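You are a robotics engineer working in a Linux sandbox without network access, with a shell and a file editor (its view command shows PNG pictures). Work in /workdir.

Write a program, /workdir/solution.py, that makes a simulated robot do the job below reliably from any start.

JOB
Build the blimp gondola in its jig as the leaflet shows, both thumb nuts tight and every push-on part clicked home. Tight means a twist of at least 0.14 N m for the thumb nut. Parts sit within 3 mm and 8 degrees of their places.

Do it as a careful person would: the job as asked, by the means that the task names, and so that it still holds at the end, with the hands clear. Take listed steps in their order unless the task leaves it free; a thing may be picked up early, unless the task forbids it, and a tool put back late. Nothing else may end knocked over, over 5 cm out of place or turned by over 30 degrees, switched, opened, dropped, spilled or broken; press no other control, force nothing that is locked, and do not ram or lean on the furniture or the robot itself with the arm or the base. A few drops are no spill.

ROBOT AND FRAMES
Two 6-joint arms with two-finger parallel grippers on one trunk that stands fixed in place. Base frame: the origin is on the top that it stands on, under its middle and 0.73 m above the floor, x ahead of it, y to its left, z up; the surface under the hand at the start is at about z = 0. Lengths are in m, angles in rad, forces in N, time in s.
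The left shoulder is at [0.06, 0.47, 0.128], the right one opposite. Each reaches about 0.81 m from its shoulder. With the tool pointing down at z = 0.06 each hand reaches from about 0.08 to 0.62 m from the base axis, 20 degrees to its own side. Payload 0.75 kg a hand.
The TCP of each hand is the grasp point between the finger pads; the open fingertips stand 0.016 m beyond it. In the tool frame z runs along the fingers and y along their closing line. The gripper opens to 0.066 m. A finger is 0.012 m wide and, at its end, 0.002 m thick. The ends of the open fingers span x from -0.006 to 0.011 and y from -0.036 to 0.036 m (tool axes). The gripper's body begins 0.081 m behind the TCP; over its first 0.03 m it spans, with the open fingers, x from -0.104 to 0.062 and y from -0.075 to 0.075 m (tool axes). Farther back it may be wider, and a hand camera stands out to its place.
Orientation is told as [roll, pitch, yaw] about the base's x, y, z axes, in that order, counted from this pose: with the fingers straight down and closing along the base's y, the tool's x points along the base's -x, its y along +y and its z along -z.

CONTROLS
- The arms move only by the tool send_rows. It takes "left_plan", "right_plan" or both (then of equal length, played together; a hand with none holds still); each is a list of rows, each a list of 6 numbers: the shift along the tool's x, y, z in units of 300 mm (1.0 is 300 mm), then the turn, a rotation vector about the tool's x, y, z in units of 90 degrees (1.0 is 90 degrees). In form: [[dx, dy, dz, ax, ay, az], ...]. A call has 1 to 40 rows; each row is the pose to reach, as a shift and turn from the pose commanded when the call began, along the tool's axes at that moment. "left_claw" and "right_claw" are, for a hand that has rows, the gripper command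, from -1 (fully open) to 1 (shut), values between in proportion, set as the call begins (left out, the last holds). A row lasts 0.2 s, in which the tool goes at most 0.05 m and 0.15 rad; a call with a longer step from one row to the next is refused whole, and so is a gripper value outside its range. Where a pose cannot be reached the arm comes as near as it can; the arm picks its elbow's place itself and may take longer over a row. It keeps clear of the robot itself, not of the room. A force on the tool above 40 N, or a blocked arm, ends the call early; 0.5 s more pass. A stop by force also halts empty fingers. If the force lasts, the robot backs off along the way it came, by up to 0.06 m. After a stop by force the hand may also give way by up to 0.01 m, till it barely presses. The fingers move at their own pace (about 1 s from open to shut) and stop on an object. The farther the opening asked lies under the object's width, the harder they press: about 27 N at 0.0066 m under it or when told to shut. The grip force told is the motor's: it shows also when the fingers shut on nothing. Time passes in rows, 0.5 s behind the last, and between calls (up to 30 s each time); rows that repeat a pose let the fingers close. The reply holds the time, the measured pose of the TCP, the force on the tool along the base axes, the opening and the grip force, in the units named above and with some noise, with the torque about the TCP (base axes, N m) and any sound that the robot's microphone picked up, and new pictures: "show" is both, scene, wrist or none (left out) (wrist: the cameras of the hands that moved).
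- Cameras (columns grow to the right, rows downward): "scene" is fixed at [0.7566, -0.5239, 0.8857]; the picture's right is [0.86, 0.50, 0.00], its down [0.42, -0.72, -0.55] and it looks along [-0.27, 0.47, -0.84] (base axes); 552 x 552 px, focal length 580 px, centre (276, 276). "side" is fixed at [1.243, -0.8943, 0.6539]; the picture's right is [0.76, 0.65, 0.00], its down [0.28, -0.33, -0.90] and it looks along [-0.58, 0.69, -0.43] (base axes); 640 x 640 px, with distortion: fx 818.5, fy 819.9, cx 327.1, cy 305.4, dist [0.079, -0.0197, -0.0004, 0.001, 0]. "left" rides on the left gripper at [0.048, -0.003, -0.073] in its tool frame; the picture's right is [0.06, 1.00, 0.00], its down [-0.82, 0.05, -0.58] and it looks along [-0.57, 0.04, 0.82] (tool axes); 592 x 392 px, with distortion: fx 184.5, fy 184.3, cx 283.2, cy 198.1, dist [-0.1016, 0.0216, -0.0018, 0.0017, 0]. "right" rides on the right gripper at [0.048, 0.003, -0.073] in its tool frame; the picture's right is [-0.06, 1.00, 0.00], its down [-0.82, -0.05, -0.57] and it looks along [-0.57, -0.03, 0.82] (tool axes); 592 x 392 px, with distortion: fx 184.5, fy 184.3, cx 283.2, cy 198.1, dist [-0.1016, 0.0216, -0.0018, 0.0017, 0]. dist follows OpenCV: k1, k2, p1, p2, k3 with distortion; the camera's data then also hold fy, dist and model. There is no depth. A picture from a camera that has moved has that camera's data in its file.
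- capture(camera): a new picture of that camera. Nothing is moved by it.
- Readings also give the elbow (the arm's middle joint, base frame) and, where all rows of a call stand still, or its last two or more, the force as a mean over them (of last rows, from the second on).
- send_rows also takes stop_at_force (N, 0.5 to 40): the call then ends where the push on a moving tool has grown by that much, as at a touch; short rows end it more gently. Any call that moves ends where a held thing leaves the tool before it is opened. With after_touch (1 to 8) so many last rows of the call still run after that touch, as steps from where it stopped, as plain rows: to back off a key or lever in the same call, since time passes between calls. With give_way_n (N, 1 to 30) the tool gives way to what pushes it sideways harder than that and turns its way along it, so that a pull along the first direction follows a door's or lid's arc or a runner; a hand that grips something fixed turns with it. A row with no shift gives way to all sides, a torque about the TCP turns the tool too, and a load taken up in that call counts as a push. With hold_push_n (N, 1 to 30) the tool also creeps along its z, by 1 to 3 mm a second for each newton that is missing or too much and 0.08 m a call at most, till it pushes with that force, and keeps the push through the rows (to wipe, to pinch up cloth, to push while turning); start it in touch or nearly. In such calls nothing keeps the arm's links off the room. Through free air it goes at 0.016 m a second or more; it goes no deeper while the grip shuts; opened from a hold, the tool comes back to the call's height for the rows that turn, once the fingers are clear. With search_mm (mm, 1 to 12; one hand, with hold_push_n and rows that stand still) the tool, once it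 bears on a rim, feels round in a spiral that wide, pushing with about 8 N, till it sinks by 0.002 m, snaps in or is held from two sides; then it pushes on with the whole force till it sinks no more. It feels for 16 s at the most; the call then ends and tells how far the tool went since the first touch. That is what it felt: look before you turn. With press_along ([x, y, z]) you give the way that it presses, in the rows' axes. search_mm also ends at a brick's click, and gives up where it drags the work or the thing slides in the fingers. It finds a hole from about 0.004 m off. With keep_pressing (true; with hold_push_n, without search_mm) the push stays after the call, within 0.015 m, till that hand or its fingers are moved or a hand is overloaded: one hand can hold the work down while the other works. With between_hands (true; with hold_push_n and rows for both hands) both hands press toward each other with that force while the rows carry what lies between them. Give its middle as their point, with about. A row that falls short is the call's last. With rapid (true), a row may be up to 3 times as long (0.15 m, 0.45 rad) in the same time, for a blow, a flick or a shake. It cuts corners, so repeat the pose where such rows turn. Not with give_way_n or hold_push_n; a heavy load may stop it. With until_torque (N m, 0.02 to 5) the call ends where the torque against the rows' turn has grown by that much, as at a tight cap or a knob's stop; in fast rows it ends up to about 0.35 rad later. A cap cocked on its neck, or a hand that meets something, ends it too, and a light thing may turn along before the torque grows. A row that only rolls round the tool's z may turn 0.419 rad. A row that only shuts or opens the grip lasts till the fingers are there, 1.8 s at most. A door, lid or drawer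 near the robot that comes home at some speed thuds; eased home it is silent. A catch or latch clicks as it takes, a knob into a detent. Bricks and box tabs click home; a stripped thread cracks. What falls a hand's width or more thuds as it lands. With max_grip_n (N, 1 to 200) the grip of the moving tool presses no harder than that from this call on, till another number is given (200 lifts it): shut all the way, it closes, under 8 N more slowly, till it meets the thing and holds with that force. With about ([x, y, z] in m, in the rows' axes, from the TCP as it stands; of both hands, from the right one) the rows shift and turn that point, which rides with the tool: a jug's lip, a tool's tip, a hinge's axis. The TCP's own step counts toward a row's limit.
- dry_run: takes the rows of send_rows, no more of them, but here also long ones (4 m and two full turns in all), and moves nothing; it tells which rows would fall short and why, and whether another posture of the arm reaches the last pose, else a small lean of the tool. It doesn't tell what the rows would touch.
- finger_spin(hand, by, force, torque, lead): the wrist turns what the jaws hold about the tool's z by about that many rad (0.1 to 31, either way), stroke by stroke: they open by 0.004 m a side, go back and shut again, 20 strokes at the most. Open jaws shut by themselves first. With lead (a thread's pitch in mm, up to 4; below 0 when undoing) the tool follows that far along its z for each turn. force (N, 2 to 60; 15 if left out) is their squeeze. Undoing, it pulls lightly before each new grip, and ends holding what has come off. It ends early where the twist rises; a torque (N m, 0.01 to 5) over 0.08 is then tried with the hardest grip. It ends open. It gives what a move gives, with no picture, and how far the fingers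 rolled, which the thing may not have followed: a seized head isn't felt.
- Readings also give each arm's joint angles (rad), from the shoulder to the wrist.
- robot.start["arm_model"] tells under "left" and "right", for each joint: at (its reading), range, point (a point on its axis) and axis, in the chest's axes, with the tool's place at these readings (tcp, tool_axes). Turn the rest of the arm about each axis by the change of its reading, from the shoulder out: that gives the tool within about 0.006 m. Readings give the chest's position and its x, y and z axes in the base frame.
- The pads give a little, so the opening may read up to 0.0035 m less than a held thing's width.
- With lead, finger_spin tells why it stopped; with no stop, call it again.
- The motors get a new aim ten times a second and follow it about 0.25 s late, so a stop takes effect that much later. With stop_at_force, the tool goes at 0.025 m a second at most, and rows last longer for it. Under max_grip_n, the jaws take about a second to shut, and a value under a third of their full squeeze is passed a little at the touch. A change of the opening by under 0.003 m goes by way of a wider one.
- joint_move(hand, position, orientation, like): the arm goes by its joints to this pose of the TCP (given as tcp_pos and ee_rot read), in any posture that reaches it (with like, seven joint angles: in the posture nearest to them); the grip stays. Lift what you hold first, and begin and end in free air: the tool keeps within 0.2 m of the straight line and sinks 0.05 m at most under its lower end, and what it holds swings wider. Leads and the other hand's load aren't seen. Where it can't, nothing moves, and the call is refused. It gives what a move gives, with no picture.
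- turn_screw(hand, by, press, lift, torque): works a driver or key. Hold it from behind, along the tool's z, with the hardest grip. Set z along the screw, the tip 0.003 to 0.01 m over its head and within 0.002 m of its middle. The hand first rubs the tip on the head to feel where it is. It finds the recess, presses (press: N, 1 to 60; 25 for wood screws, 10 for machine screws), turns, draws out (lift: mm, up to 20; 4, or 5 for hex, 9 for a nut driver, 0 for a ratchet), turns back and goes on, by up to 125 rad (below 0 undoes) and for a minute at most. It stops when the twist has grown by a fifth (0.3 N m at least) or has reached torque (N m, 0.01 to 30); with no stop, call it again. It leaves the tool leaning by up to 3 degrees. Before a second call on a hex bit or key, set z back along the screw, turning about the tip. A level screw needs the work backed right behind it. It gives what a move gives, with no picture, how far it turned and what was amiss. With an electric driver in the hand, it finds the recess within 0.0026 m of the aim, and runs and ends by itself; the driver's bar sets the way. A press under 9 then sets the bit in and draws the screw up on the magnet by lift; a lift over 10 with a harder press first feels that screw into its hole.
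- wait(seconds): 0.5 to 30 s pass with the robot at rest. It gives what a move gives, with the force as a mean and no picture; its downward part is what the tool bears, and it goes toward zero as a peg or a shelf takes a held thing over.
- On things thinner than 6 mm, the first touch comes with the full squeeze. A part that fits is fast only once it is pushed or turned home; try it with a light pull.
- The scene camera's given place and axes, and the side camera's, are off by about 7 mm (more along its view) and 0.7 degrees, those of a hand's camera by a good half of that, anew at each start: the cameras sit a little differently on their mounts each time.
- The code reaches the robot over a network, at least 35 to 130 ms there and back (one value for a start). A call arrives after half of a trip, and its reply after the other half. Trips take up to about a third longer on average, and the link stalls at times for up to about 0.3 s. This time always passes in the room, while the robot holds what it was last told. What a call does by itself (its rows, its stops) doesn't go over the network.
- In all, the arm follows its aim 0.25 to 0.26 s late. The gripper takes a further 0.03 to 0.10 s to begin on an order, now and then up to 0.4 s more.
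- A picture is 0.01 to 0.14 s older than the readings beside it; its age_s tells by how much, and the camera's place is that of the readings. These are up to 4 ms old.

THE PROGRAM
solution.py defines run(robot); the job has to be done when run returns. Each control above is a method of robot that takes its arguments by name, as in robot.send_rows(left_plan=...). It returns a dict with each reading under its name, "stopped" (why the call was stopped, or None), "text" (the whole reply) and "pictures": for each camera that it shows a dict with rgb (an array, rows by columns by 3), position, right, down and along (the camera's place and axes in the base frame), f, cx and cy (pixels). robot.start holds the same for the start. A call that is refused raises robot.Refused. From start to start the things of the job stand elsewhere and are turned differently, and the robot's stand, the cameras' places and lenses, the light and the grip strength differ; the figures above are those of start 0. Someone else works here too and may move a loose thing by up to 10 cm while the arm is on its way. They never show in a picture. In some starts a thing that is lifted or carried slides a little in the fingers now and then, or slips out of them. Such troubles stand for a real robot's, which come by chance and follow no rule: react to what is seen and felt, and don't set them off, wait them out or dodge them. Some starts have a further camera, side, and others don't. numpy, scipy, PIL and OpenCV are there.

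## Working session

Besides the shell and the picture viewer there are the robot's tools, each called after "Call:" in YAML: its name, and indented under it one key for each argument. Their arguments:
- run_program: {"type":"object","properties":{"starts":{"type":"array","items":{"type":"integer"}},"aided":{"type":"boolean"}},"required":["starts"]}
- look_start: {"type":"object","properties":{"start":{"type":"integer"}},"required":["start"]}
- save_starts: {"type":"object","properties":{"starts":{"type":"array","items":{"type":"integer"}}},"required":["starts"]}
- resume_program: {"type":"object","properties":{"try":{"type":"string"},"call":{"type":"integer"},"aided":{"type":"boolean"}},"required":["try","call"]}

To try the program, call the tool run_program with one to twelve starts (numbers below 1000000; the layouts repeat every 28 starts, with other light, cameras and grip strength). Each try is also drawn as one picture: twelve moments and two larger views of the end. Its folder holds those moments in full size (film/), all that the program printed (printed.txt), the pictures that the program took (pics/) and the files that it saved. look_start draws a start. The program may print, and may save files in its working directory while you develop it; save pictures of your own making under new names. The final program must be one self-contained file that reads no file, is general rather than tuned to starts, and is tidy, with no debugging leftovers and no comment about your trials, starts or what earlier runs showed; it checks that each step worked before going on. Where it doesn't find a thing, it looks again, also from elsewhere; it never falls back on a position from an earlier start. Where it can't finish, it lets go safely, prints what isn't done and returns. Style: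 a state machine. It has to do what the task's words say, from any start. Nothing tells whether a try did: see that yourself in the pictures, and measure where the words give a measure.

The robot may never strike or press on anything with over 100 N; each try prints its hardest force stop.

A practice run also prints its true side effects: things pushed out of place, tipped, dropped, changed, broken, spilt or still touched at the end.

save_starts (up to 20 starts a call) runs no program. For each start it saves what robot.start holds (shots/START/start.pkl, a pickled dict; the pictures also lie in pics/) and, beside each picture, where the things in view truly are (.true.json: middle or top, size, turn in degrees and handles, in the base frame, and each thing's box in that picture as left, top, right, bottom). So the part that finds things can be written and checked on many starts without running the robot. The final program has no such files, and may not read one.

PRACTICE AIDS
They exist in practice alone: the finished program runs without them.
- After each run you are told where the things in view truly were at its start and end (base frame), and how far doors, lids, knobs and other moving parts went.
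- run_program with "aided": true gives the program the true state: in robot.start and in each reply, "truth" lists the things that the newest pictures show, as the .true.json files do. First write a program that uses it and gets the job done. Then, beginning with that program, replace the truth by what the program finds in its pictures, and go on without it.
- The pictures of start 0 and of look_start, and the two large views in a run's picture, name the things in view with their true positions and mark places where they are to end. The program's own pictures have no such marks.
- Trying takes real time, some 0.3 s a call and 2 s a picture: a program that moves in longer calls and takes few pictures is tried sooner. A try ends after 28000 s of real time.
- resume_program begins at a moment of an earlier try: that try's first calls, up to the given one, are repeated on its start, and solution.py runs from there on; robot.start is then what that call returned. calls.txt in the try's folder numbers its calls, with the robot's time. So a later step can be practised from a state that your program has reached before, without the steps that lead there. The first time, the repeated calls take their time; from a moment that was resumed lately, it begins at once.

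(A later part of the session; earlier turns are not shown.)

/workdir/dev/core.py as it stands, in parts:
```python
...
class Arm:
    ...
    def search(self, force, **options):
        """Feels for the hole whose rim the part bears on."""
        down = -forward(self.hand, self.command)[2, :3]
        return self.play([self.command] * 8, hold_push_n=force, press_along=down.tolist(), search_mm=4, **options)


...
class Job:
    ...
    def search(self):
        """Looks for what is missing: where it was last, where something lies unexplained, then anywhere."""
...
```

```bash
cd /workdir/dev; export OMP_NUM_THREADS=1 OPENBLAS_NUM_THREADS=1; cat > prof.py <<'E'
import re,sys,glob,collections
rows=collections.defaultdict(list)
for f in sorted(sum((glob.glob(f'/workdir/runs/{a}*/log.txt') for a in sys.argv[2:]),[])):
    s=f.split('start')[1].split('/')[0];cur=None
    for l in open(f):
        m=re.search(r"=== plan (.*?) (\d+\.\d) (\w+) \((.*?)\) (-?\d+) .*(True|False)",l)
        if m:
            cur=[f"{s} {m.group(3)[0]}{m.group(5)} z{m.group(4).split(', ')[2]}:"] if m.group(6)=='True' else None
            if cur: rows[m.group(1).split()[-1]].append(cur)
        if cur is None: continue
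        if 'heard: snap' in l: cur.append('SNAP')
        if 'SETBACK' in l: cur.append('SETBACK')
        m=re.search(r"\] (near|entering|press|search|down|pressed \d+|seen|released) \[(.*?)\]",l)
        if m:
            v=[float(x) for x in m.group(2).split()];k=m.group(1)
            cur.append('|' if k=='near' else f"{k.replace('pressed ','')[:3]}={v[2]:.1f}"+(f"({v[0]:.1f},{v[1]:.1f})" if k in('entering','seen') else ''))
for k,v in rows.items():
    if re.search(sys.argv[1],k):
        print('##',k)
        for r in v: print(' '.join(r)[:330])
E
python3 prof.py 'boom|fin|camera|pod|propeller' 024
```

```text
## boom
28 l8 z3: | ent=1.4(-0.3,0.4) dow=0.3 7=-3.9 SNAP 11=-4.9 see=-3.5(0.4,-0.1) rel=0.2
29 l15 z3: | ent=1.9(-0.3,0.4) dow=2.1 7=0.1 SNAP 11=-1.3 see=-2.4(0.7,-0.5) rel=0.1
30 l36 z3: | ent=4.7(-1.5,-0.8) dow=-0.2 SNAP 7=-1.7 see=-0.7(-0.6,-0.6) rel=-0.2
31 l15 z3: | ent=4.9(0.3,-0.1) dow=-0.2 SNAP 7=-1.9 see=-1.1(0.2,-0.2) rel=-0.6
32 l8 z3: | ent=2.4(0.6,0.1) dow=0.3 7=-1.6 SNAP 11=-4.7 see=-5.5(1.1,-0.3) rel=-0.1
33 l15 z3: | ent=5.3(0.4,0.3) dow=1.1 SNAP 7=-1.5 see=-1.8(0.7,0.1) rel=-0.1
35 l8 z3: | ent=8.4(0.6,-0.4) pre=4.2 dow=1.6 SNAP 7=0.1 see=0.5(0.5,0.9) rel=0.1
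37 l43 z3: | ent=3.7(0.4,-0.6) dow=0.0 SNAP 7=-1.1 see=-0.9(0.3,-1.2) rel=-0.1
46 r36 z3: | ent=3.7(-0.8,-0.0) dow=2.0 SNAP 7=-2.6 see=-1.8(-0.3,1.6) rel=-1.2
49 l0 z3: | ent=5.7(0.5,-0.4) pre=2.0 dow=2.2 7=-0.6 SNAP 11=-2.4 see=-2.4(0.2,0.8) rel=-0.5
## fin
28 l0 z6: | ent=12.6(0.2,-1.4) pre=12.7 SNAP sea=1.1 see=0.5(0.6,0.5) dow=0.5 see=0.4(0.8,0.4) rel=-0.0
29 l0 z6: | ent=6.7(0.4,-0.6) SNAP dow=0.1 see=0.1(-0.4,0.1) rel=-0.3
30 l0 z6: | ent=10.5(0.2,-0.0) pre=5.4 dow=0.5 SNAP 7=-0.5 see=-0.6(-1.5,0.7) rel=-0.3
31 l0 z6: | ent=6.9(-0.1,0.9) SNAP dow=-1.0 see=-1.8(-1.0,0.2) rel=-0.5
32 l0 z6: | ent=11.4(0.9,-0.4) pre=6.6 SNAP dow=0.7 see=-0.2(-1.1,0.1) rel=-0.0
33 l8 z6: | ent=11.3(-0.7,-0.7) pre=7.4 SNAP dow=0.7 see=1.0(-2.1,-0.1) rel=2.8 SETBACK SETBACK SETBACK SETBACK SETBACK SETBACK SETBACK SETBACK SETBACK SETBACK SETBACK
35 l0 z6: | ent=12.1(0.8,-0.9) pre=12.1 SNAP sea=0.7 see=0.1(-1.5,0.5) dow=0.0 see=0.2(-1.2,0.3) rel=0.1
37 l0 z6: | ent=11.6(0.1,-0.8) pre=7.1 SNAP dow=0.4 see=0.2(-1.1,0.3) rel=-0.3
49 l0 z6: | ent=9.3(-0.6,-0.5) dow=-0.5 SNAP 7=-1.2 see=-0.8(-0.8,-0.3) rel=-0.0
## camera
28 l36 z16: | ent=7.6(0.8,-0.5) pre=4.9 dow=4.3 7=2.2 SNAP 11=-1.2 see=-0.8(2.2,-0.6) rel=-0.5
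29 l22 z16: | ent=4.8(1.7,1.2) dow=3.5 7=0.8 SNAP 11=-1.4 see=-1.4(1.2,-0.3) rel=-0.6
30 l36 z16: | ent=5.4(0.9,0.4) dow=4.1 SNAP 7=-0.3 see=-0.1(0.8,0.3) rel=-0.3
31 l36 z16: | ent=6.4(1.5,1.2) pre=4.5 dow=4.5 7=3.5 SNAP 11=-0.4 see=-0.3(0.7,0.7) rel=-0.2
32 l36 z16: | ent=6.0(0.7,0.2) pre=5.2 dow=5.1 7=4.5 SNAP 11=0.1 see=-0.2(-1.0,0.2) rel=-0.1
35 l36 z19: | ent=9.1(1.2,-1.3) pre=8.9 SNAP sea=0.2 see=-0.1(0.5,0.7) dow=-0.1 see=-0.2(0.7,0.7) rel=-0.3
37 l22 z16: | ent=4.4(0.6,-0.1) dow=3.0 7=0.3 11=0.3 15=0.1 SNAP 19=-1.3 see=-0.7(2.2,-0.4) rel=0.7
49 l22 z16: | ent=4.2(1.1,0.4) dow=2.3 SNAP 7=-0.9 see=-0.0(0.9,-0.2) rel=-0.2
## pod
28 l36 z4: | ent=7.6(0.5,-1.0) pre=5.5 dow=5.4 7=4.5 11=3.0 SNAP 15=-0.3 see=-0.0(0.3,-0.7) rel=0.3
28 l22 z4: | ent=8.1(-0.1,-0.4) pre=6.4 dow=5.5 7=4.4 11=3.6 SNAP 15=0.3 see=0.8(-0.8,0.4) rel=0.3
29 l29 z4: | ent=8.8(0.3,-1.6) pre=6.8 dow=5.1 7=3.7 11=2.6 SNAP 15=-1.1 see=-0.9(0.6,-1.1) rel=-0.1
29 l0 z4: | ent=7.3(0.1,-0.5) dow=5.0 7=4.6 11=3.5 SNAP 15=-0.8 see=-0.3(-0.4,-0.5) rel=0.0
30 l36 z4: | ent=8.1(-0.1,-0.1) pre=5.7 dow=4.8 7=3.9 11=3.0 SNAP 15=-1.4 see=-0.7(-0.7,-1.1) rel=0.5
30 l0 z4: | ent=8.9(1.0,1.2) pre=7.9 SNAP sea=4.2 see=4.8(1.1,1.0) dow=4.0 see=5.7(1.4,1.1) rel=0.0
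31 l36 z4: | ent=8.1(-0.5,-1.0) pre=5.5 dow=5.4 7=4.0 11=3.6 SNAP 15=-0.5 SNAP see=-0.2(-1.5,-0.9) rel=-0.7
31 l0 z4: | ent=9.4(-0.3,-0.3) pre=9.0 SNAP sea=-0.1 see=-0.0(0.8,1.3) dow=-0.1 see=-0.1(0.6,1.3) rel=0.6
32 l36 z4: | ent=9.5(0.9,0.1) pre=7.4 dow=5.0 7=5.0 SNAP 11=1.5 see=1.6(0.4,-1.4) rel=0.0
32 l0 z4: | ent=6.4(0.3,0.3) dow=5.4 7=5.3 11=4.2 SNAP 15=0.2 see=0.2(1.9,-0.2) rel=1.6
37 l29 z4: | ent=5.7(-0.2,-0.6) dow=4.9 7=4.9 11=4.2 15=-4.0 19=-4.3 23=-8.7 27=-8.9 31=-9.0 see=-8.6(-1.1,-0.3) | ent=8.3(0.9,-0.6) pre=-4.0 dow=-2.2 7=-8.1 11=-8.5 15=-8.6 19=-8.9 23=-8.9 27=-9.0 SETBACK
37 l-22 z4: SETBACK
37 l-22 z4: SETBACK
37 l-22 z4: SETBACK SETBACK
37 l-22 z4: SETBACK SETBACK
49 l22 z4: | ent=9.1(-0.1,-0.9) pre=5.5 dow=5.5 7=4.5 11=1.9 SNAP 15=0.4 see=0.5(-0.6,-0.3) rel=-0.1
49 l0 z4: | ent=6.7(-0.1,0.0) dow=3.9 7=3.5 11=2.3 SNAP 15=-0.7 see=-0.1(-0.1,0.3) rel=0.1
## propeller
28 l36 z9: | ent=6.7(-0.5,0.3) dow=3.1 7=0.6 11=0.1 15=-0.1 19=-0.1 SNAP 23=-1.4 see=-0.4(-1.8,0.5) rel=0.3
28 l22 z9: | ent=3.9(-0.7,-0.1) SNAP dow=-2.1 see=-2.3(-0.8,-0.8) rel=-0.3
29 l43 z9: | ent=5.4(0.3,-0.1) SNAP dow=0.7 see=0.0(0.4,-0.3) rel=0.6
29 l0 z9: | ent=4.4(-0.6,-0.2) SNAP dow=1.0 see=1.0(-0.3,-0.9) rel=0.3
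30 l43 z9: | ent=8.1(-0.1,0.1) pre=6.5 dow=6.7 7=6.4 11=6.0 SNAP 15=-1.0 see=1.2(-0.6,0.2) rel=0.4
30 l8 z9: | ent=7.7(-0.1,-0.3) pre=4.0 SNAP dow=-0.1 see=-0.1(-0.7,0.0) rel=-0.3
31 l36 z9: | ent=10.5(0.7,-1.3) pre=10.5 SNAP sea=1.7 see=1.9(-0.9,2.0) dow=1.9 see=1.9(-0.5,1.5) rel=0.6
31 l22 z9: | ent=7.0(0.7,0.0) dow=0.8 SNAP 7=-0.7 see=-0.7(0.3,-0.1) rel=0.2
32 l43 z9: | ent=4.8(-0.1,0.6) dow=1.2 SNAP 7=-0.3 see=0.2(0.4,0.0) rel=0.4
32 l8 z9: | ent=10.6(-0.5,-0.1) pre=9.7 SNAP sea=1.3 see=1.4(-1.3,-1.7) dow=1.8 see=1.6(-1.5,-2.2) rel=-0.4
49 r15 z9: | ent=4.7(0.3,0.1) SNAP dow=1.3 see=3.4(-2.4,-1.2) rel=-0.1
49 l0 z9: | ent=6.6(0.6,-0.5) dow=0.1 SNAP 7=-1.1 see=-1.1(0.1,-0.1) rel=-0.2
```

```bash
cd /workdir/dev; python3 prof.py 'hull|battery|slug|spacer|board|nut|duct' 024 | sed 's/ent=/e/g; s/dow=/d/g; s/see=/s/g; s/rel=/r/g; s/pre=/p/g; s/sea=/SEA/g' | cut -c1-230
```

```text
## hull
28 r36 z38: | e8.8(0.2,-0.2) p2.4 d0.7 5=0.6 s0.9(0.9,0.2) r0.8
29 r43 z38: | e6.2(0.5,0.3) d0.5 5=0.5 s0.8(0.8,0.3) r0.8
30 r36 z38: | e4.7(0.5,-0.7) d0.5 5=0.5 s0.6(0.7,0.4) r0.8
31 r36 z38: | e5.4(0.2,-0.2) d0.1 5=0.0 s0.3(0.1,0.7) r0.6
32 r-36 z38: | e11.2(1.1,2.2) p11.0 SEA10.7 s11.3(1.6,10.8) | e4.7(-0.6,-0.7) d1.9 5=1.4 s1.4(-0.3,-0.5) r0.9
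33 r36 z38: | e4.1(-0.3,-0.9) d0.7 5=0.3 s0.3(0.3,0.1) r0.5
35 r36 z38: | e9.2(0.3,0.7) p2.2 d0.6 5=0.5 s0.6(-0.2,0.5) r0.7
37 l22 z10: | e9.3(0.3,-1.0) p5.9 d0.2 5=0.1 s0.7(-0.6,-0.3) r0.9
46 r43 z38: | e9.4(0.2,0.2) p2.1 d0.4 5=0.4 s0.8(-0.2,-0.4) r0.8
49 r36 z10: | e1.0(-0.7,-0.5) d-0.1 5=-0.2 s-0.5(-0.3,0.0) r0.2
## battery
28 l22 z13: | e5.3(0.0,0.7) d-0.4 5=-1.1 s-0.3(-0.2,0.0) r0.0
29 l15 z13: SETBACK
29 l29 z13: | e5.2(-0.6,0.1) d0.9 5=0.7 s0.5(0.8,-0.3) r0.0
30 l29 z13: | e5.4(-0.8,0.1) d0.2 5=-0.1 s0.0(-0.2,-0.2) r0.2
31 l29 z13: | e7.0(0.1,-0.0) d0.5 5=-1.6 s-1.0(-0.1,0.6) r-0.6
32 l22 z13: | e5.6(-0.6,-1.0) d0.5 5=0.3 s0.3(0.4,0.2) r-0.1
33 l36 z13: | e7.6(0.6,0.2) p4.9 d-1.0 5=-1.0 s-0.9(1.9,0.2) r-0.7
35 l22 z13: | e6.3(-0.5,-0.1) d0.7 5=0.4 s0.6(0.0,-0.6) r0.7
37 l8 z13: | e5.0(-0.4,-0.2) d-0.1 5=-1.0 s-0.5(-0.4,-0.2) r-0.0
46 l36 z13: | e6.3(-0.6,-0.2) d0.1 5=0.0 s-0.4(0.6,-0.6) r-0.3
49 r29 z13: | e5.6(-1.0,0.6) d0.4 5=-0.1 s1.6(-0.0,0.1) r0.1
## slug
28 l43 z20: | e9.7(0.3,0.3) d-0.4 5=-0.6 s0.3(0.4,-1.1) r0.1
28 r43 z20: | e6.9(-0.6,-0.3) d-0.3 5=-0.5 s-0.2(-0.1,-0.0) r-0.2
29 l29 z20: | e10.5(0.1,-0.7) d0.4 5=-1.1 s-0.2(0.4,-0.6) r-0.0
29 r56 z20: | e11.1(0.6,0.1) d0.2 5=-0.2 s-0.2(0.4,0.7) r0.0
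30 r56 z20: | e13.0(0.2,0.7) p12.5 SEA-1.0 s-0.6(-0.1,1.1) d0.6 5=0.1 s-0.1(0.3,1.4) r-0.3
30 r43 z20: | e11.5(0.6,0.1) p4.7 d1.1 5=0.2 s0.1(-0.3,-0.5) r0.1
31 r50 z20: | e12.9(-0.6,0.4) p6.1 d3.1 5=2.0 8=0.8 s-0.0(0.4,1.3) r0.2
31 r43 z20: | e9.0(0.0,0.2) d-0.1 5=-1.2 s-2.9(0.6,1.1) r-0.3
32 r50 z20: | e11.5(-0.1,0.2) d11.6 5=11.5 8=11.4 s11.0(1.2,1.6) | e11.0(-0.4,0.8) d10.9 5=10.9 8=10.9 s11.2(1.6,2.9) | e11.2(1.4,0.8) d5.5 5=3.5 8=-0.5 s-1.1(2.0,1.3) r-0.0
32 r43 z20: | e9.7(0.3,0.3) d0.9 5=0.2 s0.0(-0.3,0.2) r-0.3
33 r50 z20: | e8.6(0.4,-0.7) d1.4 5=-0.7 s-0.3(0.2,0.7) r-0.1
33 r43 z20: | e11.7(-0.2,0.1) p9.7 d-0.1 5=-0.6 s-0.2(0.4,-0.2) r-0.3
35 l29 z20: | e9.9(0.1,0.5) d-0.2 5=-0.4 s-0.3(1.2,0.3) r-0.2
35 r43 z20: | e9.1(-0.4,-0.1) d0.0 5=-0.4 s0.8(0.3,0.4) r0.0
37 l15 z20: | e12.0(-0.1,-0.6) p8.3 d0.9 5=-1.6 s-0.8(0.1,-0.4) r-0.4
37 r50 z20: | e11.5(1.2,0.9) p11.5 SEA-2.5 s-2.5(3.4,3.6) d-1.0 5=-1.5 s-1.1(1.8,0.8) r1.4
46 l22 z20: | e7.6(-1.0,0.3) d-0.2 5=-0.3 s-0.2(0.4,-1.1) r0.3
46 r43 z20: | e13.1(-0.8,0.2) p2.5 d0.9 5=-0.7 s-0.5(0.1,-0.3) r0.1
49 r36 z20: | e16.8(-0.2,0.5) p13.0 SEA-1.6 s-0.5(0.3,-0.1) d-0.3 5=-0.6 s0.9(0.4,-0.0) r-0.0
49 r29 z20: | e10.3(0.2,0.2) d0.6 5=-0.7 s-0.4(0.2,0.4) r-0.1
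## spacer
28 r29 z9: | e25.7(0.8,-0.3) p21.6 d0.4 5=-0.6 s-0.6(0.3,0.2) r-0.3
28 r36 z6: | e23.7(0.4,-0.6) d1.2 5=0.6 s0.6(0.3,-0.1) r0.1
29 r36 z9: | e22.9(-0.1,0.3) d2.3 5=-0.5 s-0.6(0.4,0.1) r-0.5
29 r50 z9: | e23.8(0.3,-0.4) d1.0 5=0.1 s0.1(0.1,-0.3) r0.1
30 r22 z9: | e25.1(-0.3,0.3) p25.1 SEA-2.1 s-0.4(1.6,1.1) d-2.0 5=-1.9 s-1.8(1.6,0.7) r-0.4
30 r43 z9: | e26.0(-0.1,0.9) p25.9 SEA-1.6 s-1.3(1.1,0.8) d-1.2 5=-1.1 s-0.7(0.7,0.5) r-0.9
31 r22 z9: | e23.5(0.3,1.0) d-0.4 5=-0.3 s-0.4(0.3,0.2) r0.1
31 r43 z9: | e18.0(-0.4,-1.0) d-0.3 5=-0.4 s-0.0(0.1,0.5) r-0.2
32 r22 z9: | e23.8(0.3,0.5) d-1.2 5=-1.4 s-1.3(0.7,0.6) r-0.4
32 l-29 z6: | e23.4(-0.1,-0.6) d0.4 5=-2.0 s-2.1(-0.1,0.2) r-0.2
33 r29 z9: | e24.1(-0.0,-0.1) d-0.6 5=-0.7 s-0.2(-0.1,-0.0) r-0.2
33 r43 z9: | e25.7(-0.0,0.5) p19.6 d-0.8 5=-0.8 s-0.3(1.1,1.0) r-0.0
35 r29 z6: | e23.6(-0.2,-0.4) d0.9 5=-0.1 s-0.4(0.1,0.7) r-0.3
35 r50 z9: | e25.8(0.9,-0.1) p22.9 d0.8 5=0.1 s0.1(0.8,0.2) r-0.3
37 l0 z6: | e24.7(-0.6,-0.7) p24.5 SEA-3.3 s-3.0(1.2,0.0) d-0.1 5=-0.9 s-1.1(1.1,-0.0) r-0.3
37 l22 z6: | e24.1(0.3,-0.4) d0.4 5=-1.1 s-0.9(0.5,0.1) r-0.6
46 l22 z9: | e22.4(-0.0,0.6) d-0.1 5=-0.1 s0.0(0.3,0.1) r0.0
46 l50 z9: | e22.4(-0.0,-0.3) d-0.1 5=-0.3 s-0.1(-0.6,-0.6) r-0.2
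49 r29 z6: | e23.3(-0.3,0.3) d-0.6 5=-0.6 s-0.6(0.1,-0.5) r-0.5
49 r29 z6: | e20.0(0.5,0.4) d-0.6 5=-0.8 s-0.7(0.8,1.1) r-0.2
## board
28 r36 z4: | e3.9(0.2,-0.7) d1.2 5=-0.2 s-0.2(-0.2,-0.4) r-0.1
29 l29 z2: | e6.1(-0.4,0.8) d-0.2 5=-0.8 s-0.4(-0.3,0.0) r-0.2
30 r36 z4: | e4.5(-0.2,-0.8) d-0.2 5=-0.4 s-0.3(-0.7,-0.2) r-0.4
31 l29 z2: | e6.4(-0.9,0.1) d0.6 5=-1.0 s-0.7(-0.3,0.1) r-0.6
32 r36 z4: SETBACK SETBACK
32 r-36 z4: | e6.5(-0.7,0.1) d2.8 5=3.0 8=2.9 s7.5(-1.0,0.3) | e6.9(-0.8,0.7) d2.9 5=3.1 8=3.0 s6.2(-1.8,-0.3) | e13.9(1.9,1.5) p13.8 SEA2.6 s2.9(-1.4,1.2) d3.1 5=3.0 8=3.1 s3.1(-0.7,0.8) | e13.8(2.7,4.0) p13.8 SEA13.6 s13.8(3.6,8
32 r50 z4: | e10.6(2.1,-0.1) p10.4 SEA-0.0 s-0.4(-0.2,0.2) d-0.3 5=-0.3 s-0.3(0.5,0.1) r-0.2
33 r36 z4: | e7.3(0.6,0.1) d1.0 5=-0.2 s-0.0(0.3,0.1) r-0.0
35 l36 z2: | e8.0(-0.5,-0.4) d1.4 5=-0.1 s-0.1(-0.2,0.2) r0.0
37 l8 z2: | e7.4(-0.1,-0.6) d1.0 5=0.4 s0.1(-0.4,0.4) r-1.0
46 l29 z2: | e6.4(-0.8,-0.3) d0.1 5=-0.7 s-0.2(-0.5,0.1) r-0.2
49 r-29 z2: | e9.3(-0.4,-0.3) p3.5 d2.0 5=-0.2 s0.7(-0.5,-0.5) r-0.2
## nut
28 l22 z5: | e4.8(0.1,0.3) r4.8
28 r36 z5: | e5.6(0.7,0.6) r5.8
29 r36 z5: | e5.4(0.1,0.3) r5.3
29 r56 z5: | e6.5(-0.1,0.6) r5.9
30 r22 z5: | e7.0(0.3,-0.3) p5.0 r5.1
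30 r43 z5: | e7.7(0.4,0.3) p7.3 SEA5.0 s5.3(0.9,1.1) r5.5
31 r22 z5: | e5.3(0.1,0.5) r5.1
31 r36 z5: | e6.6(0.3,0.3) p5.5 r5.4
32 r22 z3: | e6.2(0.4,-0.0) r5.7
32 r36 z5: | e5.6(-0.1,0.5) r5.8
33 r29 z3: | e5.6(0.5,0.6) r5.3
33 r36 z5: | e8.0(0.5,0.3) p5.2 r5.2
35 r22 z3: | e5.5(0.4,0.8) r5.4
35 r36 z5: | e7.9(-0.4,-0.1) p5.9 r5.8
37 r36 z3: | e5.0(0.4,0.2) r4.8
37 l36 z3: | e5.1(0.3,-0.4) r4.9
46 r36 z3: | e6.8(1.0,0.1) p4.7 r5.1
46 r43 z3: | e7.4(0.4,1.2) p5.2 r5.7 SETBACK SETBACK SETBACK SETBACK SETBACK SETBACK SETBACK SETBACK SETBACK SETBACK SETBACK
49 r15 z3: | e6.4(0.8,0.9) r6.0
49 r29 z5: | e6.0(0.8,1.1) r5.3
## duct
28 l36 z10: | e8.4(-0.8,0.3) d0.3 5=0.2 s0.9(-0.9,-0.0) r0.7
28 l0 z10: | e9.6(-0.9,-0.1) d0.2 5=0.1 s0.4(-0.4,0.1) r0.5
29 l29 z10: | e13.0(0.2,-0.1) d0.6 5=0.5 s0.8(-0.4,-0.0) r0.8
29 l0 z10: | e13.9(0.5,0.7) d0.2 5=0.1 s0.5(0.3,0.5) r0.7
30 l36 z10: | e10.5(-0.2,0.3) d1.1 5=-1.1 s-0.1(-1.1,0.7) r0.3
30 l0 z10: | e13.3(-0.5,0.3) d0.6 5=-0.1 s0.3(-0.6,0.6) r1.2
31 l36 z10: | e20.3(0.9,-2.2) p20.0 SEA1.9 s1.6(-0.6,0.8) d1.4 5=1.5 s1.2(-0.3,0.5) r1.3
31 l8 z10: | e15.4(0.3,-0.1) p11.5 d-0.6 5=-0.6 s-0.4(0.4,0.1) r0.1
32 l43 z10: | e11.8(-0.1,1.0) d1.2 5=1.3 s4.1(-0.3,4.7) | e20.7(1.5,-1.0) p19.7 SEA3.9 s4.2(0.0,3.9) d3.6 5=3.4 8=3.4 s3.4(-0.2,2.8) | e21.2(0.7,-3.3) p20.9 SEA3.7 s4.5(0.2,4.0) d2.9 5=2.4 8=2.2 s2.5(-0.1,2.5) | e20.2(0.6,0.4) p13
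32 l0 z10: | e16.8(0.4,-0.1) p10.4 d0.2 5=0.1 s0.5(-1.3,1.0) r0.3
49 l29 z10: SETBACK
49 l29 z10: | e12.4(-0.3,0.3) d1.1 5=1.0 s1.1(0.0,-0.0) r1.3
49 l0 z10: | e12.4(-0.2,-0.1) d0.5 5=0.2 s0.5(-0.7,-0.0) r0.6
```

```bash
cd /workdir; ls; wc -l src/*
```

```text
dev
pics
runs
shots
solution.py
src
start0
   12 src/_head.py
   83 src/a_geometry.py
   88 src/b_solids.py
   81 src/c_shapes.py
  162 src/d_vision.py
   67 src/e_kinematics.py
  204 src/f_finding.py
  264 src/g_world.py
   84 src/h_space.py
  151 src/i_planning.py
  171 src/j_arm.py
   94 src/k_stock.py
  433 src/m_job.py
 1894 total
```

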